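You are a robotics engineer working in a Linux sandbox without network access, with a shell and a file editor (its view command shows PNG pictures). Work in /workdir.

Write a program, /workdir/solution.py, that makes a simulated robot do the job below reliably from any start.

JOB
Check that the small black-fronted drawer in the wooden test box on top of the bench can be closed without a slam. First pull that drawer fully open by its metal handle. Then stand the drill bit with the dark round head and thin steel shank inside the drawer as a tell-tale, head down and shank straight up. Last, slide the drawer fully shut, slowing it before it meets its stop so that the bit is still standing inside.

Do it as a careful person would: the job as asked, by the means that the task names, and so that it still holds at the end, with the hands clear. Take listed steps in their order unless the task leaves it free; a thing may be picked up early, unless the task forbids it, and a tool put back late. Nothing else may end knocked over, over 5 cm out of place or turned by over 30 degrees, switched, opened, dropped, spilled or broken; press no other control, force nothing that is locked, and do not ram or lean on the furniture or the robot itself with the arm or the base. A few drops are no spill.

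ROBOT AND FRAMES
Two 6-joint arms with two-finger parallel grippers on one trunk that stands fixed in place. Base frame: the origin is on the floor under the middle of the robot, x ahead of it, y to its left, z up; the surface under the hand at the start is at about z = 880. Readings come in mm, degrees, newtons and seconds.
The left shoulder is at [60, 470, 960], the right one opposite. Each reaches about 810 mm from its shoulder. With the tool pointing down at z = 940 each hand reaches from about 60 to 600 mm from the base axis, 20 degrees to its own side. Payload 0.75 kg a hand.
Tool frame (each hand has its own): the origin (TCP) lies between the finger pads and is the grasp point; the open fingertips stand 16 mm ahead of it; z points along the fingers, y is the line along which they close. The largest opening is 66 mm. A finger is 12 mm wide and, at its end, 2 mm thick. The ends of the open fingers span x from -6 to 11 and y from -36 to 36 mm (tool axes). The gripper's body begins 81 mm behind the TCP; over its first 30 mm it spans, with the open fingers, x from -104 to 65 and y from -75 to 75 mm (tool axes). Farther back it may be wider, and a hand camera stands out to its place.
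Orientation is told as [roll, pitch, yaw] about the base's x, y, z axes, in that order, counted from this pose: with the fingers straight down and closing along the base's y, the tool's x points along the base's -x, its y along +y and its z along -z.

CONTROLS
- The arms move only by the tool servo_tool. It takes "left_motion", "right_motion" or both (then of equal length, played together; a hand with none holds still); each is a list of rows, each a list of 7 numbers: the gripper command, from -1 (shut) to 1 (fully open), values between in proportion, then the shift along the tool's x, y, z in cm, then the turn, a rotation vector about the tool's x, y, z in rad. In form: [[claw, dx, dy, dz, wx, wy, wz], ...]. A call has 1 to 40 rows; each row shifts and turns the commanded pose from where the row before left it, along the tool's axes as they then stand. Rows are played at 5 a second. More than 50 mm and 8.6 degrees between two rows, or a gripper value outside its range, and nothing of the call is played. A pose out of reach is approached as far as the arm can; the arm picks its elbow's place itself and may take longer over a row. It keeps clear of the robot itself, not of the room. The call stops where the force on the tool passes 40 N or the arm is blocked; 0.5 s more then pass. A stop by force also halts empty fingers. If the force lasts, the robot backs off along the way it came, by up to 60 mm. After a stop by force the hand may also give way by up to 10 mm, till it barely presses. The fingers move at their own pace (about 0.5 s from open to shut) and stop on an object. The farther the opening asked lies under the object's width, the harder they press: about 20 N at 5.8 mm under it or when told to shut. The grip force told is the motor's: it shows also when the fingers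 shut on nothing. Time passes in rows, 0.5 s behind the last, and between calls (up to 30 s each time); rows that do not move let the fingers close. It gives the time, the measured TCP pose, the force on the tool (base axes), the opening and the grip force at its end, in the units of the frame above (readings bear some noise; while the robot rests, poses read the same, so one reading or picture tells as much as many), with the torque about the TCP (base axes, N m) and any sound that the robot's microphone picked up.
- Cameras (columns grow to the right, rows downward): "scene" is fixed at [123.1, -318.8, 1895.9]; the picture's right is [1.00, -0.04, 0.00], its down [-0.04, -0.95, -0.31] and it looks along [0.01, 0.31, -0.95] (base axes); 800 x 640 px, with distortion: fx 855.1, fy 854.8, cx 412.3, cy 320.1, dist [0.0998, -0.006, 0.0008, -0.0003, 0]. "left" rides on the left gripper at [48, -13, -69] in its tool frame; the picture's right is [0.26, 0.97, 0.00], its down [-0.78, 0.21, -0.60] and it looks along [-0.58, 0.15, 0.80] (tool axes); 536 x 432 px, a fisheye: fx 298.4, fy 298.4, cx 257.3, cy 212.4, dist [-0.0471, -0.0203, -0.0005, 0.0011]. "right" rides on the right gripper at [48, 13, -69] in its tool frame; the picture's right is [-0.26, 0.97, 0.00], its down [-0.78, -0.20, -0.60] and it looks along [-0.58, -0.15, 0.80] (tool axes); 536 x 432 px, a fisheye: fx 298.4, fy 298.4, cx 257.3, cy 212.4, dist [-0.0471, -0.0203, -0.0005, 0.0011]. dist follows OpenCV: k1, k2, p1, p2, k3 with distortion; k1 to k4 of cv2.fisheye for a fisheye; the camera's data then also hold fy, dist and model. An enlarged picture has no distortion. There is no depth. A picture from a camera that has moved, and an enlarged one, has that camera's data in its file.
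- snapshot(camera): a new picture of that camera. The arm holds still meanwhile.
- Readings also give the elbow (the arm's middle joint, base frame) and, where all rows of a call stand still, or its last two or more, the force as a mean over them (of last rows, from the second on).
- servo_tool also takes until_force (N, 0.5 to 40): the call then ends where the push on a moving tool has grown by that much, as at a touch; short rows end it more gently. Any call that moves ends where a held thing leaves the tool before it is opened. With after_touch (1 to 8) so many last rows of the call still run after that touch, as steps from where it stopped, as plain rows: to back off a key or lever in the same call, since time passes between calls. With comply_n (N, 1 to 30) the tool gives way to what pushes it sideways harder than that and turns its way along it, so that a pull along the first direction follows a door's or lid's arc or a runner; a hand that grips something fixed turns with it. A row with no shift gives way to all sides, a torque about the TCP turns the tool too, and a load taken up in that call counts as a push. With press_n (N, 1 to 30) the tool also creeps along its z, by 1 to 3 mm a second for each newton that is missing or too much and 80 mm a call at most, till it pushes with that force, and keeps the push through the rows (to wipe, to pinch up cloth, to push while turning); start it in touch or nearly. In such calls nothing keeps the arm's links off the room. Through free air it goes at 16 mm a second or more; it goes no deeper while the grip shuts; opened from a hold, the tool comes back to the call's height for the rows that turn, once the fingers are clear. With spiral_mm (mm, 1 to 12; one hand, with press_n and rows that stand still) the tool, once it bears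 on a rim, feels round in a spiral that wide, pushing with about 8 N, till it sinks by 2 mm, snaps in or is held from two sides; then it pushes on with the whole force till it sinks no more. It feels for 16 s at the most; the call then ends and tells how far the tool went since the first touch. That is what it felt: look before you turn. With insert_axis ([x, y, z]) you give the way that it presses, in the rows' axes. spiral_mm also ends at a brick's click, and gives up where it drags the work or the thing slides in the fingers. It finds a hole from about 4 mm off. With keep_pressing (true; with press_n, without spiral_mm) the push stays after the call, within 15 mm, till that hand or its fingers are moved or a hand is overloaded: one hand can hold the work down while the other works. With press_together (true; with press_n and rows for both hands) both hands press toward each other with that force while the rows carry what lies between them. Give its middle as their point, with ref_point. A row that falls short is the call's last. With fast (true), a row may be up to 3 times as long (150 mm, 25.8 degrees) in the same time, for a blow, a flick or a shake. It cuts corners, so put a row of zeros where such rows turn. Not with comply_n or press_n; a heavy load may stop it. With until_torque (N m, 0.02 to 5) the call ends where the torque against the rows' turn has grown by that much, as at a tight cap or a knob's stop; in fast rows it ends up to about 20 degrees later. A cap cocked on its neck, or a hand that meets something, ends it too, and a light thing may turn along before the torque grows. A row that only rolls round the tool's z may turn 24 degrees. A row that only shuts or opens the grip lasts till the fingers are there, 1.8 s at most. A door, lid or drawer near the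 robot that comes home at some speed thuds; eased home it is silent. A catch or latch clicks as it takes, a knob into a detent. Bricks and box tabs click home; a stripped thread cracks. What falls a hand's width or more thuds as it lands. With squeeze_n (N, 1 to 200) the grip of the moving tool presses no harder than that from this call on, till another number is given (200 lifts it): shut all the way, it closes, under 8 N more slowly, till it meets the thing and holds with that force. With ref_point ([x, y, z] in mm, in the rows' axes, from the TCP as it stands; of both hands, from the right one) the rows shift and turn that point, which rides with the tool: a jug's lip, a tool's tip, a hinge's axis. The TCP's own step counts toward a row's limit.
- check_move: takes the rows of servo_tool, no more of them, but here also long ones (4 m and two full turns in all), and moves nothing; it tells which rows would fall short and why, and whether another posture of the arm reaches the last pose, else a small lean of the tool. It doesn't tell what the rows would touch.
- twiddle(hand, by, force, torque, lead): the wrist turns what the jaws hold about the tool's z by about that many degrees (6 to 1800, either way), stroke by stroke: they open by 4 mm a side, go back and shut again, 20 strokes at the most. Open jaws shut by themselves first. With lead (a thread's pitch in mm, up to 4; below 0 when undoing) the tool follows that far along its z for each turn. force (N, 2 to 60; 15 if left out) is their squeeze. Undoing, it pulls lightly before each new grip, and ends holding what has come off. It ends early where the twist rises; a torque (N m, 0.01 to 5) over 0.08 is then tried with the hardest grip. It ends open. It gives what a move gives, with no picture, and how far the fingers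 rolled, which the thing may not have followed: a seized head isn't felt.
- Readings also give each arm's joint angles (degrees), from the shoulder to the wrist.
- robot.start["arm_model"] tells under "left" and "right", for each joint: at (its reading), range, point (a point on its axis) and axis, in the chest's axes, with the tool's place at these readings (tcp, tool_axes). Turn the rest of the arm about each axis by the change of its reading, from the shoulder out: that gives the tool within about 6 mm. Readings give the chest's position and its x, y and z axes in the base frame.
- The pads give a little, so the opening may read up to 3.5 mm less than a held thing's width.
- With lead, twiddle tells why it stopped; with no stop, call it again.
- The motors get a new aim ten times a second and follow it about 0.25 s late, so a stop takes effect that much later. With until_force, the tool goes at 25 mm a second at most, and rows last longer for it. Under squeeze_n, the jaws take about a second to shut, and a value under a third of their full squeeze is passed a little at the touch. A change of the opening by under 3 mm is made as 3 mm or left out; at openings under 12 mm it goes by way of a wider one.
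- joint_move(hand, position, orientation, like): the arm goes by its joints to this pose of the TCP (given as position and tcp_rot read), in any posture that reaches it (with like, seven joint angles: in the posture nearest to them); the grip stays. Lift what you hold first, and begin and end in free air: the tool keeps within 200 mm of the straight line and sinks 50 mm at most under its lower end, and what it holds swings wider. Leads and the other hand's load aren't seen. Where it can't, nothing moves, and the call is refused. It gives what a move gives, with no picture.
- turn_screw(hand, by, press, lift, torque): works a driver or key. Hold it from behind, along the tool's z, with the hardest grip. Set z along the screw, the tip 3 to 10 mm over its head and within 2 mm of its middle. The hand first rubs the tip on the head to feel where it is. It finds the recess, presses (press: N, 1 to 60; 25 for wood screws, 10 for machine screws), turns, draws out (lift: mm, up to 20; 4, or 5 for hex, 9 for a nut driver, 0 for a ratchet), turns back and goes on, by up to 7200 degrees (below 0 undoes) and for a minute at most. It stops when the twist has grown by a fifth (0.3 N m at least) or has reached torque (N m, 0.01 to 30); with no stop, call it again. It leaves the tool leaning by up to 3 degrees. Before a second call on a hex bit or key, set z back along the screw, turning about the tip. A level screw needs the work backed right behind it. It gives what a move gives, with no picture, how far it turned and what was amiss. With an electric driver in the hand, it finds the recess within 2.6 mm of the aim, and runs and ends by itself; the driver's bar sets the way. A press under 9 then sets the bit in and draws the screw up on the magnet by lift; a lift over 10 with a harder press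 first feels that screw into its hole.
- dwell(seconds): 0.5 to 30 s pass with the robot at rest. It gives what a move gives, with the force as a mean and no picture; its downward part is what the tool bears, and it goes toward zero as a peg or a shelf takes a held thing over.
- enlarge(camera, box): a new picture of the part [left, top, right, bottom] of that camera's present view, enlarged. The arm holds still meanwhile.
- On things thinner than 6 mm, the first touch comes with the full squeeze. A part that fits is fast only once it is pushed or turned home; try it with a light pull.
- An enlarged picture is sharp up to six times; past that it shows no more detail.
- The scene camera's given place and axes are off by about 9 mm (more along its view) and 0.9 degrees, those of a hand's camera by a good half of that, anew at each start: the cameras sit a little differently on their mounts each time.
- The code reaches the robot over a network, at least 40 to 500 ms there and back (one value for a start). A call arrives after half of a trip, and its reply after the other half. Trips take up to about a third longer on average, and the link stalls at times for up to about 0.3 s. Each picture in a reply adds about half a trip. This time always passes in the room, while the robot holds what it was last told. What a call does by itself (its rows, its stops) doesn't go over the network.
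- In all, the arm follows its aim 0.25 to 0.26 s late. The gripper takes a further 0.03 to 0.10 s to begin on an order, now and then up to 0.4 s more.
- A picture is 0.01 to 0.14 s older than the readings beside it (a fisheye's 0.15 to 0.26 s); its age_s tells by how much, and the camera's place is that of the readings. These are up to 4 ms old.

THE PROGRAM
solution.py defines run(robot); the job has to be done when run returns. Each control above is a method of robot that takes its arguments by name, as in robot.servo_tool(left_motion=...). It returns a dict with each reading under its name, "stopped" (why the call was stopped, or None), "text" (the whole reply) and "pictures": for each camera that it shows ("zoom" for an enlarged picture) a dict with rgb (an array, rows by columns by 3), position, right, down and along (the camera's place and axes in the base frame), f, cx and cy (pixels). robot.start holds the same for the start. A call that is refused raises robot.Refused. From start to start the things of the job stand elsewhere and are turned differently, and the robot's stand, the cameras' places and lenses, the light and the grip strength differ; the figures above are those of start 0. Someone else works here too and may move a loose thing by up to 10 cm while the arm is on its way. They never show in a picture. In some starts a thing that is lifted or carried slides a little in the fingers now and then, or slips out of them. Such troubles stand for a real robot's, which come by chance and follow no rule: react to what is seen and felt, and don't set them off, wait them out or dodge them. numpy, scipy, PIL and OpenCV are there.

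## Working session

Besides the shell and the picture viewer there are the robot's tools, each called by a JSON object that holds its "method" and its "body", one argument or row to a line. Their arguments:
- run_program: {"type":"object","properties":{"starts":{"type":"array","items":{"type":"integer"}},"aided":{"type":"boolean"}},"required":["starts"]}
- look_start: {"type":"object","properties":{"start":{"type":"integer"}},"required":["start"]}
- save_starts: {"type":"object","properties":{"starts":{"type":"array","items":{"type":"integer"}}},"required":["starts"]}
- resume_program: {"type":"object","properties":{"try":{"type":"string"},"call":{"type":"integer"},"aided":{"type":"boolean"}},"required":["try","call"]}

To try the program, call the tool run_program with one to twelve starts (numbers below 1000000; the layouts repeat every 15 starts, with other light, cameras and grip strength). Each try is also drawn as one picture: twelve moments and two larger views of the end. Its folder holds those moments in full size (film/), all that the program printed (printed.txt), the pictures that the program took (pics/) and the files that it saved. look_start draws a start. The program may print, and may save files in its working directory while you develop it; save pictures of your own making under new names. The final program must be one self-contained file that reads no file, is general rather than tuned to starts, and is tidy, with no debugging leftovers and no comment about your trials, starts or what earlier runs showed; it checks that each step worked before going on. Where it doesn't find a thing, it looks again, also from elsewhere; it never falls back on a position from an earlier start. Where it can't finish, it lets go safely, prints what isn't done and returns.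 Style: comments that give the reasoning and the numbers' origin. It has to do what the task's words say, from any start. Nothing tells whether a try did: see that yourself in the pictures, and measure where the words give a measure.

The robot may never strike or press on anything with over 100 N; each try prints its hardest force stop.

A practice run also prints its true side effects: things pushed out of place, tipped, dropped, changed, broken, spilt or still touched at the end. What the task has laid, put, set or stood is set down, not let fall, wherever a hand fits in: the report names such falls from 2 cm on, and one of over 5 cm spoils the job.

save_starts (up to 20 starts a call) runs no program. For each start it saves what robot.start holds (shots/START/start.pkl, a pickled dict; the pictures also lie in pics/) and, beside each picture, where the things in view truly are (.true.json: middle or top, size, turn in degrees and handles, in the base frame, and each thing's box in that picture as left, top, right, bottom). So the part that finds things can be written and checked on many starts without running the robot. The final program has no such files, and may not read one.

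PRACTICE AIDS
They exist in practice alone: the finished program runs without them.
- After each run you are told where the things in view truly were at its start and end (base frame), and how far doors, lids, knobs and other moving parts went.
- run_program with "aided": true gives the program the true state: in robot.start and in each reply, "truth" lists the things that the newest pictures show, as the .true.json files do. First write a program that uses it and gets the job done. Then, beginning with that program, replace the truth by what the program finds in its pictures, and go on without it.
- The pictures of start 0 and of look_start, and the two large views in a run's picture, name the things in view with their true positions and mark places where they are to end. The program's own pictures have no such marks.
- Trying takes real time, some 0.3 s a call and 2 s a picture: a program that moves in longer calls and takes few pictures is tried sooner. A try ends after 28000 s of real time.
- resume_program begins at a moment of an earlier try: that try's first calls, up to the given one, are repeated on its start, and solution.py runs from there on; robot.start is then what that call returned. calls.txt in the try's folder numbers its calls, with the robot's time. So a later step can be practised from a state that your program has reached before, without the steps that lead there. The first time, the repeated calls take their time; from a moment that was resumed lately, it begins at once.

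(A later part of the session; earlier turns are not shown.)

```bash
cd /workdir; ls; ls dev runs; cat dev/base.py; cat dev/core0.py
```

```text
dev
pics
runs
shots
solution.py
start0
view
dev:
base.py
c7.npy
core0.py
dr.py
fing.py
geo.py
mont.py
ov.py
p1.py
p2.py
p3.py

runs:
002_start1
003_start7
004_start7
005_start7
import numpy as np, cv2, pickle
from scipy.spatial.transform import Rotation as Rot
R0=np.diag([-1.,1,-1])
def rpy2R(r): return Rot.from_euler('xyz',r,degrees=True).as_matrix()@R0
def R2rpy(R): return Rot.from_matrix(R@R0).as_euler('xyz',degrees=True)
def pose(r,h): return np.array(r[h+'_position'],float), rpy2R(r[h+'_tcp_rot'])
def tilted(yaw,tilt): # fingers lean toward heading yaw, closing horizontally
    return Rot.from_euler('ZY',[yaw,-tilt],degrees=True).as_matrix()@R0
def rows_between(p0,Ra,p1,Rb,claw,step=30,turn=6):
    w=Rot.from_matrix(Ra.T@Rb).as_rotvec()
    n=int(max(1,np.ceil(np.linalg.norm(p1-p0)/step),np.ceil(np.degrees(np.linalg.norm(w))/turn)))
    out=[];R=Ra
    for i in range(n):
        out.append([claw,*(R.T@(p1-p0)/n/10),*(w/n)]); R=R@Rot.from_rotvec(w/n).as_matrix()
    return [[float(v) for v in r] for r in out]
class Arm:
    def __init__(s,robot,h):
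        s.robot=robot;s.h=h;s.r=robot.start;s.p,s.R=pose(s.r,h);s.claw=1.
    def show(s,tag=''):
        p,R=pose(s.r,s.h); r=s.r;h=s.h
        print(tag,h,'t',r['time_s'],'p',p,'err',np.round(p-s.p,1),'rerr',np.round(Rot.from_matrix(R@s.R.T).as_rotvec(degrees=True),1),'F',r[h+'_contact_force'],'gap',r[h+'_finger_gap'],r[h+'_grip_force'],r['stopped'], [k for k in r if 'sound' in k and r[k]], list(r.get('pictures',{})))
    def go(s,p=None,R=None,claw=None,step=30,turn=6,tag='',**kw):
        p=s.p if p is None else np.array(p,float); R=s.R if R is None else R
        if claw is not None: s.claw=claw
        rows=rows_between(s.p,s.R,p,R,s.claw,step,turn)
        for i in range(0,len(rows),40):
            s.r=s.robot.servo_tool(**{s.h+'_motion':rows[i:i+40]},**kw)
        s.p,s.R=p,R; s.show(tag); return s.r
def project(pic,P):
    P=np.asarray(P,float); M=np.array([pic['right'],pic['down'],pic['along']]); c=(P-np.array(pic['position']))@M.T
    x=c[...,0]/c[...,2];y=c[...,1]/c[...,2];d=pic.get('dist');f=pic['f'];fy=pic.get('fy',f)
    if pic.get('model')=='fisheye':
        r=np.hypot(c[...,0],c[...,1])+1e-9;t=np.arctan2(r,c[...,2]);t2=t*t
        td=t*(1+t2*(d[0]+t2*(d[1]+t2*(d[2]+t2*d[3]))));x=c[...,0]/r*td;y=c[...,1]/r*td
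    elif d is not None:
        r2=x*x+y*y;k=1+r2*(d[0]+r2*(d[1]+r2*d[4]))
        x,y=x*k+2*d[2]*x*y+d[3]*(r2+2*x*x),y*k+d[2]*(r2+2*y*y)+2*d[3]*x*y
    return np.stack([f*x+pic['cx'],fy*y+pic['cy']],-1)
LOG=[]
def snap(robot,cam,tag,box=None):
    r=robot.snapshot(camera=cam) if box is None else robot.enlarge(camera=cam,box=[int(b) for b in box])
    LOG.append((tag,cam,dict(r))); pickle.dump(LOG,open('log.pkl','wb')); return r
def zoom_at(robot,P,half,tag):
    pic=robot.start['pictures']['scene']; u=project(pic,P); h=half*pic['f']/np.linalg.norm(np.array(P)-pic['position'])
    b=[max(0,u[0]-h*1.25),max(0,u[1]-h),min(800,u[0]+h*1.25),min(640,u[1]+h)]
    if b[2]-b[0]>20 and b[3]-b[1]>20: return snap(robot,'scene',tag,b)
def settle(A,p,R=None,n=2,**kw):
    p=np.array(p,float)
    A.go(p,R,**kw)
    for i in range(n):
        e=p-pose(A.r,A.h)[0]
        if np.linalg.norm(e)<1.5: break
        A.go(A.p+e,step=5,tag='  fix')
import cv2
import numpy as np
from scipy.optimize import least_squares
from scipy.spatial.transform import Rotation

def unit(v):
    return v / (np.linalg.norm(v, axis=-1, keepdims=True) + 1e-9)

def turn(vector):
    return Rotation.from_rotvec(vector, degrees=True).as_matrix()

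class View:
    def __init__(self, pic):
        self.eye = np.array(pic["position"], float)
        self.axes = np.array([pic["right"], pic["down"], pic["along"]], float)
        self.focal = np.array([pic["f"], pic.get("fy", pic["f"])])
        self.centre = np.array([pic["cx"], pic["cy"]])
        self.fisheye = pic.get("model") == "fisheye"
        self.k = np.zeros(5) if pic.get("dist") is None else np.array(pic["dist"], float)
        self.grey = cv2.GaussianBlur(pic["rgb"].astype(np.float32).mean(axis=2), (0, 0), 0.7)
        self.rgb=pic['rgb']
        if self.fisheye:
            rows, cols = np.indices(self.grey.shape)
            self.grey[np.hypot(cols - self.centre[0], rows - self.centre[1]) > 0.96 * self.focal[0]] = np.nan

    def pixel(self, points):
        x, y, z = np.moveaxis((points - self.eye) @ self.axes.T, -1, 0)
        k = self.k
        if self.fisheye:
            r = np.hypot(x, y) + 1e-9
            a = np.minimum(np.arctan2(r, z), 1.4)
            s = a * a
            scale = a * (1 + s * (k[0] + s * (k[1] + s * (k[2] + s * k[3])))) / r
            x, y = x * scale, y * scale
        else:
            z = np.maximum(z, 1.0)
            x, y = x / z, y / z
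            s = np.minimum(x * x + y * y, 4.0)
            scale = 1 + s * (k[0] + s * (k[1] + s * k[4]))
            x, y = (x * scale + 2 * k[2] * x * y + k[3] * (s + 2 * x * x),
                    y * scale + 2 * k[3] * x * y + k[2] * (s + 2 * y * y))
        return np.stack([x, y], axis=-1) * self.focal + self.centre

def sample(image, pixels):
    from scipy.ndimage import map_coordinates
    return map_coordinates(image, [pixels[..., 1], pixels[..., 0]], order=1, cval=np.nan)

def edge(a, b, light, count, signed=True):
    """Samples along a straight edge: place, direction, the way to its lighter side, and whether that side is sure."""
    a, b = np.array(a, float), np.array(b, float)
    places = a + (b - a) * ((np.arange(count) + 0.5) / count)[:, None]
    return np.hstack([places, np.tile([*unit(b - a), *light, signed], (count, 1))])

def match(view, edges, place, axes, reach):
    points = edges[:, :3] @ axes.T + place
    pixels = view.pixel(points)
    along = unit(view.pixel(points + edges[:, 3:6] @ axes.T) - pixels)
    across = along[:, ::-1] * [1, -1]
    to_light = view.pixel(points + edges[:, 6:9] @ axes.T) - pixels
    across *= np.where((across * to_light).sum(axis=1) < 0, -1, 1)[:, None]
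    steps = np.arange(-reach - 1.5, reach + 1.6, 0.5)
    line = pixels[:, None] + steps[:, None] * across[:, None]
    profile = sum(sample(view.grey, line + d * along[:, None]) for d in (-1.5, 0, 1.5)) / 3
    seen = np.isfinite(profile[:, len(steps) // 2 - 4:len(steps) // 2 + 5]).all(axis=1)
    rise = np.nan_to_num(profile[:, 4:] - profile[:, :-4])
    rise = np.where(edges[:, 9:] > 0, rise, np.abs(rise))
    level = np.nan_to_num(profile[:, 4:] + profile[:, :-4]) / 2 + 25
    peak = (rise[:, 1:-1] >= rise[:, :-2]) & (rise[:, 1:-1] > rise[:, 2:])
    steps = steps[3:-3]
    contrast = np.where(peak, (rise / level)[:, 1:-1], 0)
    best = np.argmax(np.minimum(contrast, 0.3) * (1 - 0.5 * (steps / reach) ** 2), axis=1)
    n = np.arange(len(best))
    before, top, after = rise[n, best], rise[n, best + 1], rise[n, best + 2]
    offset = steps[best] + 0.25 * (before - after) / np.minimum(before - 2 * top + after, -1e-6)
    found = seen & (contrast[n, best] > 0.05)
    return pixels + offset[:, None] * across, across, offset, found, seen

def fit(view, model, place, axes, slack, reaches, prior=None):
    place0, axes0 = prior or (place, axes)
    slack=np.array(slack,float)
    change = np.concatenate([place - place0, Rotation.from_matrix(axes @ axes0.T).as_rotvec(degrees=True)])
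    for reach in reaches:
        edges = model((view.eye - place) @ axes)
        target, across, _, found, _ = match(view, edges, place, axes, reach)
        points, target, across = edges[found, :3], target[found], across[found]

        def misses(c):
            return ((view.pixel(points @ (turn(c[3:]) @ axes0).T + place0 + c[:3]) - target) * across).sum(axis=1)

        for _ in range(4):
            miss = misses(change)
            slope = np.stack([(misses(change + d) - miss) / 0.01 for d in 0.01 * np.eye(6)], axis=1)
            weight = 1 / (1 + (miss / max(0.8, reach / 4)) ** 2)
            normal = (slope.T * weight) @ slope + np.diag(1 / slack ** 2)
            change = change - np.linalg.solve(normal, slope.T @ (weight * miss) + change / slack ** 2)
        place, axes = place0 + change[:3], turn(change[3:]) @ axes0
    _, _, offset, found, seen = match(view, model((view.eye - place) @ axes), place, axes, 3)
    return place, axes, found & (np.abs(offset) < 1.5), seen

def finger_edges(gap):
    edges = []
    for side in (-1, 1):
        y = side * (gap / 2 + 0.3)
        near, far = (9.2, y, 16), (-1.1, y, 16)
        edges += [edge(near, far, (0, 0, 1), 6), edge(far, (-18.9, y + side * 4.7, -35), (-1, 0, 0), 14),
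                  edge(near, (16.4, y + side * 16.2, -20), (1, 0, 0), 14)]
    return np.vstack(edges)

def hide_fingers(view, tcp, axes, gap):
    mask = np.zeros(view.grey.shape, np.uint8)
    for side in (-1, 1):
        tip = np.array([(9.2, 0.3, 16), (-1.1, 0.3, 16)])
        root = np.array([(-27, 7, -58), (21, 27, -45), (36, 25, -50), (36, 5, -50),(30,45,-65)])
        lines = tip[:, None, None] + np.linspace(0, 1, 8)[:, None] * (root[None, :, None] - tip[:, None, None])
        points = (lines.reshape(-1, 3) + [0, gap / 2, 0]) * [1, side, 1]
        cv2.fillConvexPoly(mask, cv2.convexHull(view.pixel(points @ axes.T + tcp).astype(np.int32)), 1)
    view.grey[cv2.dilate(mask, np.ones((7, 7), np.uint8)) > 0] = np.nan

def calibrate(view, tcp, axes):
    E = finger_edges(66)
    g = np.arange(-14, 14.1, 2)
    shifts = np.stack(np.meshgrid(g, g, g), -1).reshape(-1, 1, 3)
    L = np.log(view.grey + 15)
    out, ins = (sample(L, view.pixel((E[::2, :3] + d * E[::2, 6:9] + shifts) @ axes.T + tcp)) for d in (1.5, -1.5))
    best = shifts[np.argmax(np.nan_to_num(np.clip(out - ins, -0.5, 0.8)).mean(axis=1)), 0]
    return fit(view, lambda eye: E, tcp + axes @ best, axes, [4, 4, 5, .4, .4, .4], (6, 3, 3), prior=(tcp, axes))

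def rod(a, b, radius, eye, count, signed, sign=-1):
    a, b = np.array(a, float), np.array(b, float)
    along = unit(b - a)
    to_eye = eye - a - along * ((eye - a) @ along)
    near = radius / max(np.linalg.norm(to_eye), 1.01 * radius)
    edges = []
    for side in (-1, 1):
        out = near * unit(to_eye) + side * np.sqrt(1 - near ** 2) * np.cross(along, unit(to_eye))
        edges.append(edge(a + radius * out, b + radius * out, sign*out, count, signed))
    return np.vstack(edges)

Q=np.array([34,124,49,-49,45,4.5])
def front_edges(eye,q=None):
    x,w,top,low,leg,r=Q if q is None else q
    return np.vstack([
        edge((x, -w+4, top), (x, w-4, top), (0, 0, 1), 30), edge((x, -w+4, low), (x, w-4, low), (0, 0, -1), 30),
        edge((x, -w, low+4), (x, -w, top-4), (0, -1, 0), 14), edge((x, w, low+4), (x, w, top-4), (0, 1, 0), 14),
        rod((0, -leg+10, 0), (0, leg-10, 0), r, eye, 12, True),
        rod((10, -leg, 0), (x-6, -leg, 0), r, eye, 4, True), rod((10, leg, 0), (x-6, leg, 0), r, eye, 4, True)])

def search_front(view, xs, ys, zs, yaws, keep=6):
    x,w,top,low,leg,r=Q
    ring = np.array([(x, y, z) for y in np.linspace(-100, 100, 6) for z in (top, low)] + [(x, y, z) for y in (-w, w) for z in (-25, 25)])
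    out = np.array([(0, 0, s) for y in range(6) for s in (1, -1)] + [(0, s, 0) for s in (-1, 1) for z in range(2)])
    dark, light = ring - 12 * out, ring + 14 * out
    L = cv2.GaussianBlur(np.log(view.grey + 15), (0, 0), 1.5)
    grid = np.stack(np.meshgrid(xs, ys, zs), -1).reshape(-1, 1, 3)
    found = []
    for yaw in yaws:
        axes = turn([0, 0, yaw])
        a, b = (sample(L, view.pixel(p @ axes.T + grid)) for p in (light, dark))
        score = np.nan_to_num(np.clip(a - b, -1, 1), nan=0.2).mean(axis=1)
        found += [(score[i], grid[i, 0], axes) for i in np.argsort(-score)[:20]]
    found.sort(key=lambda f: -f[0])
    picks = []
    for f in found:
        if len(picks) < keep and all(np.linalg.norm(f[1] - p[1]) > 20 for p in picks):
            picks.append(f)
    return picks
```

```bash
cd /workdir; cat dev/p2.py; cat dev/dr.py; cat dev/geo.py; cat dev/mont.py
```

```text
def run(robot):
    T={t['name']:t for t in robot.start['truth']}
    H=np.array(T['test drawer']['handles'][0]); B=np.array(T['26 mm cup bit']['centre']);B[2]=880
    L=Arm(robot,'left');A=Arm(robot,'right')
    A.go([200,-250,1100],tilted(0,10),tag='park'); snap(robot,'right','park')
    Rg=tilted(0,40)@Rot.from_euler('z',90,degrees=True).as_matrix()
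    L.go([150,150,1080],tilted(0,20),tag='look0'); snap(robot,'left','look0')
    snap(robot,'scene','clear')
    zoom_at(robot,H+[60,-30,0],170,'zbox'); zoom_at(robot,H,70,'zhandle'); zoom_at(robot,B+[0,0,35],55,'zbit')
    L.go([170,130,1060],Rg,tag='look'); snap(robot,'left','look')
    L.go(H-150*Rg[:,2],tag='pre'); snap(robot,'left','pre150')
    L.go(H-80*Rg[:,2],claw=0.1,tag='pre2'); snap(robot,'left','pre80')
    L.go(H-40*Rg[:,2],step=10,tag='pre3'); snap(robot,'left','pre40')
    settle(L,H+2*Rg[:,2],step=8,tag='at'); snap(robot,'left','at')
    L.go(claw=-1,tag='grip'); snap(robot,'left','grip')
    L.go(L.p-[200,0,0],step=10,tag='pull')
    L.go(L.p-[35,0,0],step=3,tag='pull'); snap(robot,'left','open')
    L.go(L.p+[8,0,0],step=3,tag='relax')
    snap(robot,'scene','open');zoom_at(robot,H+[-60,0,0],170,'zopen')
    sh=np.array([60,-470.])
    yaw=np.degrees(np.arctan2(*(B[:2]-sh)[::-1]))*0.7
    R=tilted(yaw,30); G=B+[0,0,48]
    A.go(G-130*R[:,2]+[0,0,20],R,tag='b130'); snap(robot,'right','b130')
    A.go(G-80*R[:,2],R,claw=0.3,tag='b80'); snap(robot,'right','b80')
    zoom_at(robot,G-140*R[:,2],130,'zhand')
    A.go(G-40*R[:,2],step=8,tag='b40'); snap(robot,'right','b40')
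    settle(A,G,step=8,tag='b0'); snap(robot,'right','b0')
    A.go(claw=-1,tag='grip'); snap(robot,'right','grip')
    A.go(A.p+[0,0,30],step=8,tag='lift'); snap(robot,'right','lift')
    A.go(A.p+[0,0,100],step=15,tag='lift2'); snap(robot,'right','lift2')
    P=H+[-70,-10,919+48-948]
    yaw=np.degrees(np.arctan2(*(P[:2]-sh)[::-1]))
    R=tilted(yaw,30)
    A.go(P+[-20,-130,110],R,step=15,tag='near'); snap(robot,'right','near')
    A.go(P+[0,0,100],R,step=15,tag='over'); snap(robot,'right','over'); zoom_at(robot,P+[0,-30,100],170,'zover')
    A.go(P+[0,0,20],step=8,tag='down'); snap(robot,'right','down')
    for i in range(14):
        A.go(A.p-[0,0,3],step=3,tag='dn')
        r=snap(robot,'right','dn%d'%i); b=[t for t in r['truth'] if 'bit' in t['name']]
        if b:
            print('    ',b[0]['centre'],b[0]['tilt'],b[0]['foot_top_z'])
        if A.r['right_contact_force'][2]>18: break
    zoom_at(robot,P+[0,-30,30],130,'zset')
    A.go(claw=0.2,tag='release'); snap(robot,'right','released')
    A.go(A.p-40*R[:,2]+[0,0,10],step=8,tag='back'); snap(robot,'right','back')
    A.go(A.p-40*R[:,2]+[0,0,20],step=15,tag='back2'); snap(robot,'right','back2')
    A.go([200,-150,1100],tag='away'); snap(robot,'right','away')
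    L.go(L.p+[200,0,0],step=8,tag='push')
    for i in range(8):
        L.go(L.p+[6,0,0],step=2,tag='push'); r=snap(robot,'left','push%d'%i)
        print([t['now'] for t in r.get('truth',[]) if t['name']=='test drawer'])
        if L.r['left_contact_force'][0]<-22: break
    L.go(L.p-[6,0,0],step=2,tag='relax')
    L.go(claw=0.1,tag='release'); L.go(L.p-100*Rg[:,2],step=10,tag='off'); snap(robot,'left','off')
from geo import *
from core0 import *
import core0,time
def hand_view(pic,P,R,gap,cal):
    v=View(pic); d,T=cal  # fingers seen at P+R@d, R@T
    hide_fingers(v,P+R@d,R@T,gap)
    A=R@T.T@R.T; v.eye=P+A@(v.eye-P-R@d); v.axes=v.axes@A.T
    return v
def getcal(pics,P,R):
    v=View(pics[0])
    for p in pics[1:]: v.grey=np.maximum(v.grey,View(p).grey)
    p,r,ok,seen=calibrate(v,P,R);return (R.T@(p-P),R.T@r),ok.mean()
if __name__=='__main__':
    data=[]
    for s in range(60):
        st=start(s);H=np.array(truth(s)['test drawer']['handles'][0])
        v=View(st['pictures']['scene'])
        if v.eye[0]<H[0]-100:
            E=front_edges(v.eye-H);g=np.arange(-30,31,3);S=np.stack(np.meshgrid(g,g,[0]),-1).reshape(-1,1,3)+H
            L=np.log(v.grey+15);sc=np.nan_to_num(np.clip(sample(L,v.pixel(E[:,:3]+4*E[:,6:9]+S))-sample(L,v.pixel(E[:,:3]-4*E[:,6:9]+S)),-.5,.5)).mean(1)
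            p,r,ok,seen=fit(v,front_edges,S[np.argmax(sc),0],np.eye(3),[15,15,12,.9,.9,.9],(5,3,3),prior=(H,np.eye(3)))
            if ok.mean()>.5: data.append([v,H,p,r,[15,15,12,.9,.9,.9]])
        if st['left_position'][1]>400: continue
        P,R=pose(st,'left');cal,sup=getcal([st['pictures']['left']],P,R)
        if sup<.8: continue
        v=hand_view(st['pictures']['left'],P,R,66,cal);t0=time.time()
        best=None
        for sc,p,r in search_front(v,np.arange(300,560,10),np.arange(-60,280,10),[933,948,963],np.arange(-24,25,8)):
            p,r,ok,seen=fit(v,front_edges,p,r,[25,25,25,4,4,6],(16,8,4,3))
            if best is None or ok.sum()>best[2].sum(): best=(p,r,ok,seen,sc)
        p,r,ok,seen,sc=best
        print(s,(p-H).round(1),Rotation.from_matrix(r).as_rotvec(degrees=True).round(1),ok.sum(),seen.sum(),ok[88:].sum(),round(sc,2),round(time.time()-t0,1))
        if ok.sum()>.6*seen.sum(): data.append([v,H,p,r,[20,20,12,4,4,4]])
    q=Q.astype(float);print(len(data))
    for it in range(4):
        Hh=np.zeros((6,6));gq=np.zeros(6);allr=[]
        for d in data:
            v,H,p,r,sl=d
            p,r,ok,seen=fit(v,lambda e:front_edges(e,q),p,r,sl,(3,3),prior=(H,np.eye(3)));d[2:4]=p,r
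            eye=(v.eye-p)@r;t,a,_,f,_=match(v,front_edges(eye,q),p,r,3)
            c0=np.r_[p-H,Rotation.from_matrix(r).as_rotvec(degrees=True)]
            fn=lambda x:((v.pixel(front_edges(eye,x[:6])[f,:3]@turn(x[9:]).T+H+x[6:9])-t[f])*a[f]).sum(1)
            x=np.r_[q,c0];r0=fn(x);J=np.stack([(fn(x+d)-r0)/.01 for d in .01*np.eye(12)],1);w=1/(1+(r0/.7)**2)
            N=(J.T*w)@J;gg=J.T@(w*r0);pr=1/np.array(sl)**2;N[6:,6:]+=np.diag(pr);gg[6:]+=pr*c0
            K=N[:6,6:]@np.linalg.inv(N[6:,6:]);Hh+=N[:6,:6]-K@N[6:,:6];gq+=gg[:6]-K@gg[6:];allr.append(r0)
        q=q-np.linalg.solve(Hh,gq);print(q.round(2),np.median(np.abs(np.concatenate(allr))),np.sqrt(np.diag(np.linalg.inv(Hh))).round(2))
import sys; sys.path.insert(0,'/workdir/dev')
from base import *; from mont import *
import json
def ray(pic,uv):
    uv=np.asarray(uv,float).reshape(-1,1,2);K=np.array([[pic['f'],0,pic['cx']],[0,pic.get('fy',pic['f']),pic['cy']],[0,0,1]])
    if pic.get('model')=='fisheye': n=cv2.fisheye.undistortPoints(uv,K,np.array(pic['dist'],float))
    else: n=cv2.undistortPoints(uv,K,np.array(pic['dist'],float) if pic.get('dist') is not None else None)
    n=n.reshape(-1,2);d=np.c_[n,np.ones(len(n))]@np.array([pic['right'],pic['down'],pic['along']])
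    return d/np.linalg.norm(d,axis=1,keepdims=True)
def corr(pic,c):
    q=dict(pic);R=Rot.from_rotvec(c[:3],degrees=True).as_matrix()
    for k in('right','down','along'): q[k]=R@np.array(pic[k])
    q['position']=np.array(pic['position'])+c[3:6];return q
def onplane(pic,uv,ax,val):
    d=ray(pic,uv);o=np.array(pic['position']);return o+d*((val-o[ax])/d[:,ax:ax+1])
def start(s): return pickle.load(open(f'/workdir/shots/{s}/start.pkl','rb'))
def truth(s):
    T={}
    for c in ['scene','left','right']:
        for t in json.load(open(f'/workdir/shots/{s}/pics/000_{c}.true.json'))['things']: T.setdefault(t['name'],t)
    return T
def grid(img,box,scale,out,step=10):
    c=cv2.resize(img[box[1]:box[3],box[0]:box[2]],None,fx=scale,fy=scale,interpolation=cv2.INTER_CUBIC).copy()
    for x in range((box[0]//step+1)*step,box[2],step):
        X=int((x-box[0]+.5)*scale);cv2.line(c,(X,0),(X,6),(0,255,0),1)
        if x%(step*5)==0: cv2.putText(c,str(x),(X-12,18),0,.4,(0,255,0),1)
    for y in range((box[1]//step+1)*step,box[3],step):
        Y=int((y-box[1]+.5)*scale);cv2.line(c,(0,Y),(6,Y),(0,255,0),1)
        if y%(step*5)==0: cv2.putText(c,str(y),(8,Y+4),0,.4,(0,255,0),1)
    cv2.imwrite(out,c[...,::-1])
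def box_edges(lo,hi):
    import itertools
    C=np.array(list(itertools.product(*zip(lo,hi))),float)
    return [(C[i],C[j]) for i in range(8) for j in range(i) if (C[i]!=C[j]).sum()==1]
def draw(img,pic,segs,col,R=np.eye(3),t=np.zeros(3),s=1):
    for a,b in segs:
        P=np.linspace(a,b,12)@R.T+t;u=(project(pic,P)+.5)*s-.5
        if ((P-pic['position'])@np.array(pic['along'])).min()<5 or np.abs(u).max()>2e4: continue
        cv2.polylines(img,[(u*16).astype(np.int32)],False,col,1,cv2.LINE_AA,4)
def bright(img,g=0.55): return (255*(img/255.)**g).astype(np.uint8)
from scipy.optimize import least_squares
def scene_corr(s):
    pic=start(s)['pictures']['scene'];obs=[]
    for t in json.load(open(f'/workdir/shots/{s}/pics/000_scene.true.json'))['things']:
        if 'box' in t and any(k in t['name'] for k in('switch','button','plaque')):
            b=t['box'];obs.append((((b[0]+b[2])/2-.5,(b[1]+b[3])/2-.5),t['centre']))
    f=lambda c:np.concatenate([(project(corr(pic,c),P)-u)/1. for u,P in obs]+[c[:3]/.9,c[3:]/6])
    o=least_squares(f,np.zeros(6));return corr(pic,o.x),o
import sys,pickle,cv2,numpy as np
def mont(ims,cols,out,scale=1,labels=None):
    h=max(i.shape[0] for i in ims);w=max(i.shape[1] for i in ims)
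    M=np.zeros((h*((len(ims)+cols-1)//cols),w*cols,3),np.uint8)
    for k,i in enumerate(ims):
        M[k//cols*h:k//cols*h+i.shape[0],k%cols*w:k%cols*w+i.shape[1]]=i
    if scale!=1: M=cv2.resize(M,None,fx=scale,fy=scale,interpolation=cv2.INTER_AREA if scale<1 else cv2.INTER_CUBIC)
    if labels:
        for k,l in enumerate(labels): cv2.putText(M,str(l),(int(k%cols*w*scale)+4,int(k//cols*h*scale)+14),0,0.45,(0,255,0),1)
    cv2.imwrite(out,M[...,::-1])
def load(run):
    return [(t,c,r,list(r['pictures'].values())[0]) for t,c,r in pickle.load(open(run+'/log.pkl','rb'))]
if __name__=='__main__':
    L=load(sys.argv[1]); tags=sys.argv[4:]
    sel=[(t,p['rgb']) for t,c,r,p in L if t in tags or c+':'+t in tags]
    mont([s[1] for s in sel],int(sys.argv[2]),'view/a.png',float(sys.argv[3]),[s[0] for s in sel])
```

```bash
cd /workdir; python3 dev/mont.py runs/004_start7 4 0.8 right:park b130 b80 b40 b0 right:grip lift2 near over down released back2; cat runs/004_start7/printed.txt | cut -c1-220 | head -70
```

```text
park right t 2.5 p [ 200.5 -247.1 1100.4] err [0.5 2.9 0.4] rerr [ 0.4  0.2 -0. ] F [4.6, 10.6, 5.2] gap 65.9 0.1 None [] []
look0 left t 4.9 p [ 150.1  149.4 1079.3] err [ 0.1 -0.6 -0.7] rerr [ 0.5 -0.   0.1] F [-0.4, -8.6, 6.6] gap 65.9 0.0 None [] []
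look left t 11.0 p [ 169.7  130.5 1060.8] err [-0.3  0.5  0.8] rerr [-0.2 -0.   0.8] F [-0.2, -6.2, 5.2] gap 65.9 0.1 None [] []
pre left t 13.0 p [ 269.7  157.  1058.3] err [-1.9 -3.  -4.6] rerr [ 1.1 -0.2  0.3] F [2.7, -14.8, 2.6] gap 65.9 0.0 None [] []
pre2 left t 14.8 p [ 314.4  159.3 1015.2] err [-2.2 -0.7  5.9] rerr [-0.5 -0.3  0.2] F [-0.6, -0.6, 6.1] gap 35.9 0.1 None [] []
pre3 left t 16.8 p [341.  159.8 984.5] err [-1.3 -0.2  5.9] rerr [-0.5 -0.3  0.1] F [-0.7, -1.7, 7.2] gap 35.9 0.0 None [] []
at left t 19.2 p [367.6 159.1 951.8] err [-1.7 -0.9  5.3] rerr [-0.2 -0.2  0.2] F [-3.1, 3.0, 3.8] gap 35.9 0.0 None [] []
  fix left t 20.4 p [369.5 159.4 947.6] err [-1.5 -1.5  6.5] rerr [-0.5 -0.3  0.2] F [0.0, -2.6, 7.1] gap 35.9 0.1 None [] []
grip left t 22.0 p [369.8 159.7 947.3] err [-1.2 -1.2  6.2] rerr [-0.2 -0.5 -0.1] F [-1.0, -2.3, 7.7] gap 6.2 19.7 None [] []
pull left t 27.2 p [178.8 159.3 947.6] err [ 7.8 -1.6  6.5] rerr [-0.5 -1.8  0. ] F [3.9, -4.1, 9.7] gap 6.2 20.3 None [] []
pull left t 30.4 p [148.6 159.3 947.7] err [12.6 -1.6  6.6] rerr [-0.7 -1.9 -0.1] F [17.5, 2.2, -0.2] gap 6.2 19.7 None [] []
relax left t 32.2 p [148.8 159.3 947.6] err [ 4.8 -1.6  6.5] rerr [-0.6 -1.9 -0.1] F [4.5, 0.0, 5.6] gap 6.2 20.2 None [] []
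b130 right t 35.5 p [ 216.6 -175.7 1063.4] err [-1.4 -2.   2.8] rerr [ 0.1 -0.  -0.5] F [4.0, 6.6, 6.5] gap 65.9 0.0 None [] []
b80 right t 37.3 p [ 234.9 -157.7 1007.4] err [-1.9 -0.5 10.1] rerr [ 1.  -0.6 -0.1] F [-0.6, 0.4, 7.1] gap 42.9 0.1 None [] []
b40 right t 39.9 p [ 250.2 -144.7  971.7] err [-1.7 -0.6  9.1] rerr [ 0.9 -0.7 -0.2] F [-1.3, 2.2, 7.4] gap 42.9 0.0 None [] []
b0 right t 42.3 p [ 265.6 -131.7  935.7] err [-1.4 -0.7  7.7] rerr [ 0.7 -0.6 -0.2] F [-2.2, -1.9, 5.6] gap 42.9 0.1 None [] []
  fix right t 43.5 p [ 267.6 -129.8  929.8] err [-0.8  0.5  9.5] rerr [ 0.9 -0.7 -0.1] F [-0.1, 2.1, 7.8] gap 42.9 0.0 None [] []
  fix right t 44.5 p [ 267.7 -131.   927.2] err [-0.1  0.5  8.7] rerr [ 0.8 -0.7 -0.2] F [-0.3, 1.8, 7.6] gap 42.9 0.0 None [] []
grip right t 46.8 p [ 268.3 -131.1  927.2] err [0.5 0.4 8.7] rerr [ 1.1 -0.5 -0.3] F [-0.5, 0.8, 4.8] gap 9.0 20.1 None [] []
lift right t 48.8 p [ 265.8 -135.4  938.4] err [ -2.   -3.9 -10.1] rerr [-1.1  0.7 -0.2] F [0.0, 1.1, -11.3] gap 9.0 19.6 None [] []
lift2 right t 51.4 p [ 266.6 -133.8 1037.1] err [ -1.2  -2.3 -11.4] rerr [-1.1  0.6 -0.4] F [1.1, 1.7, -9.5] gap 9.0 20.0 None [] []
near right t 54.8 p [ 277.3   13.4 1080.8] err [-0.7 -6.6  3.8] rerr [ 0.2 -0.6 -0.6] F [-8.0, -17.9, -9.3] gap 9.0 20.6 None [] []
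over right t 57.9 p [ 293.8  119.5 1072.8] err [ -4.2 -30.5   5.8] rerr [-0.1 -0.4 -0.2] F [-5.4, -12.4, -4.0] gap 8.6 20.1 None [] []
down right t 61.6 p [294.9 121.3 968.6] err [ -3.1 -28.7 -18.4] rerr [-2.1  0.4 -0.4] F [12.4, 32.4, 3.1] gap 8.6 20.2 None [] []
dn right t 63.0 p [294.8 121.2 968.5] err [ -3.2 -28.8 -15.5] rerr [-1.8  0.3 -0.4] F [12.0, 31.2, 4.9] gap 8.6 19.9 None [] []
     [299.0, 110.0, 954.0] 3 [919.0, 990.0]
dn right t 64.4 p [294.7 121.  968.5] err [ -3.3 -29.  -12.5] rerr [-1.5  0.2 -0.4] F [12.1, 28.9, 5.1] gap 8.6 20.4 None [] []
     [299.0, 110.0, 954.0] 3 [919.0, 989.0]
dn right t 65.9 p [294.7 121.  968.5] err [ -3.3 -29.   -9.5] rerr [-1.2  0.1 -0.4] F [10.8, 27.8, 6.3] gap 8.6 19.8 None [] []
     [299.0, 110.0, 954.0] 3 [919.0, 989.0]
dn right t 67.3 p [294.6 120.9 968.5] err [ -3.4 -29.1  -6.5] rerr [-0.9 -0.  -0.3] F [9.9, 26.3, 7.5] gap 8.6 20.0 None [] []
     [299.0, 110.0, 954.0] 3 [919.0, 989.0]
dn right t 68.7 p [294.6 120.9 968.5] err [ -3.4 -29.1  -3.5] rerr [-0.7 -0.1 -0.3] F [10.1, 25.6, 7.2] gap 8.6 19.8 None [] []
     [299.0, 110.0, 954.0] 2 [919.0, 989.0]
dn right t 70.1 p [294.7 120.9 968.5] err [ -3.3 -29.1  -0.5] rerr [-0.4 -0.2 -0.3] F [8.8, 24.6, 8.4] gap 8.6 20.2 None [] []
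     [299.0, 110.0, 954.0] 2 [919.0, 989.0]
dn right t 71.6 p [294.8 121.  968.5] err [ -3.2 -29.    2.5] rerr [-0.2 -0.3 -0.4] F [8.3, 23.7, 10.4] gap 8.6 20.1 None [] []
     [299.0, 110.0, 954.0] 2 [919.0, 989.0]
dn right t 73.0 p [295.  121.3 968.4] err [ -3.  -28.7   5.4] rerr [ 0.1 -0.3 -0.4] F [9.1, 21.9, 11.1] gap 9.0 20.3 None [] []
     [299.0, 110.0, 954.0] 2 [919.0, 989.0]
dn right t 74.5 p [295.2 121.1 968.3] err [ -2.8 -28.9   8.3] rerr [ 0.5 -0.5 -0.4] F [7.6, 21.0, 12.4] gap 9.0 19.9 None [] []
     [299.0, 110.0, 954.0] 1 [919.0, 988.0]
dn right t 75.9 p [295.3 121.2 968.3] err [ -2.7 -28.8  11.3] rerr [ 0.7 -0.5 -0.4] F [8.6, 19.9, 12.6] gap 9.0 19.7 None [] []
     [299.0, 110.0, 954.0] 1 [919.0, 988.0]
dn right t 77.4 p [295.5 121.6 968.4] err [ -2.5 -28.4  14.4] rerr [ 0.9 -0.7 -0.4] F [7.9, 18.3, 14.9] gap 9.0 20.1 None [] []
     [299.0, 111.0, 954.0] 1 [919.0, 988.0]
dn right t 78.8 p [296.1 122.  968.3] err [ -1.9 -28.   17.3] rerr [ 1.2 -0.8 -0.4] F [7.2, 16.7, 14.4] gap 9.0 19.5 None [] []
     [300.0, 111.0, 954.0] 1 [919.0, 988.0]
dn right t 80.2 p [296.2 122.7 968.2] err [ -1.8 -27.3  20.2] rerr [ 1.5 -0.9 -0.4] F [6.6, 16.1, 15.7] gap 9.0 19.9 None [] []
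     [300.0, 112.0, 954.0] 1 [919.0, 988.0]
dn right t 81.8 p [296.6 123.3 966.5] err [ -1.4 -26.7  21.5] rerr [ 1.7 -1.  -0.4] F [8.3, 18.7, 17.1] gap 9.0 19.9 None [] []
     [300.0, 112.0, 953.0] 0 [919.0, 988.0]
release right t 83.8 p [288.2 125.4 963.7] err [ -9.8 -24.6  18.7] rerr [ 1.6 -1.1  0.9] F [-3.7, -1.0, 6.9] gap 39.4 0.0 None [] []
back right t 86.5 p [282.  107.6 977.7] err [ -8.8 -23.7 -11.9] rerr [-0.7 -0.   0.8] F [8.5, 29.2, 1.3] gap 39.8 0.1 None [] []
back2 right t 88.5 p [ 278.1   85.5 1024.1] err [ -5.6 -27.2 -20.2] rerr [-1.9  0.7  0. ] F [0.0, 0.3, -10.2] gap 39.8 0.1 None [] []
away right t 91.8 p [ 195.1 -177.3 1103.5] err [ -4.9 -27.3   3.5] rerr [ 0.2 -0.3 -0.2] F [3.9, 11.5, 4.9] gap 39.8 0.0 None [] []
push left t 98.0 p [338.1 159.7 946.6] err [-5.9 -1.2  5.5] rerr [-0.5 -0.5 -0.4] F [-9.0, 8.7, 5.4] gap 6.2 20.3 None [] []
push left t 99.4 p [344.9 159.7 946.7] err [-5.1 -1.2  5.6] rerr [-0.5 -0.6 -0.4] F [-9.8, 7.6, 4.5] gap 6.2 20.1 None [] []
[25.4]
push left t 101.2 p [349.3 159.8 946.6] err [-6.7 -1.1  5.5] rerr [-0.4 -0.6 -0.4] F [-10.2, 7.5, 5.0] gap 6.2 20.4 None [] []
[20.7]
push left t 103.0 p [356.3 159.9 946.8] err [-5.7 -1.   5.7] rerr [-0.5 -0.6 -0.4] F [-10.0, 7.4, 4.8] gap 6.2 19.5 None [] []
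[14.0]
push left t 104.9 p [362.2 159.9 946.8] err [-5.8 -1.   5.7] rerr [-0.4 -0.6 -0.4] F [-10.5, 8.0, 5.1] gap 6.2 19.9 None [] []
[8.0]
push left t 106.8 p [368.1 159.9 946.8] err [-5.9 -1.   5.7] rerr [-0.4 -0.6 -0.4] F [-9.7, 7.6, 4.0] gap 6.2 19.6 None [] []
[2.1]
push left t 108.6 p [370.9 159.8 946.6] err [-9.1 -1.1  5.5] rerr [-0.4 -0.3 -0.4] F [-18.9, 13.6, 7.4] gap 6.2 19.8 None [] []
[-0.0]
push left t 110.4 p [373.  158.9 943.2] err [-13.   -2.    2.1] rerr [-0.2  0.3 -0.3] F [-23.3, 13.8, 6.2] gap 5.1 19.9 None [] []
```

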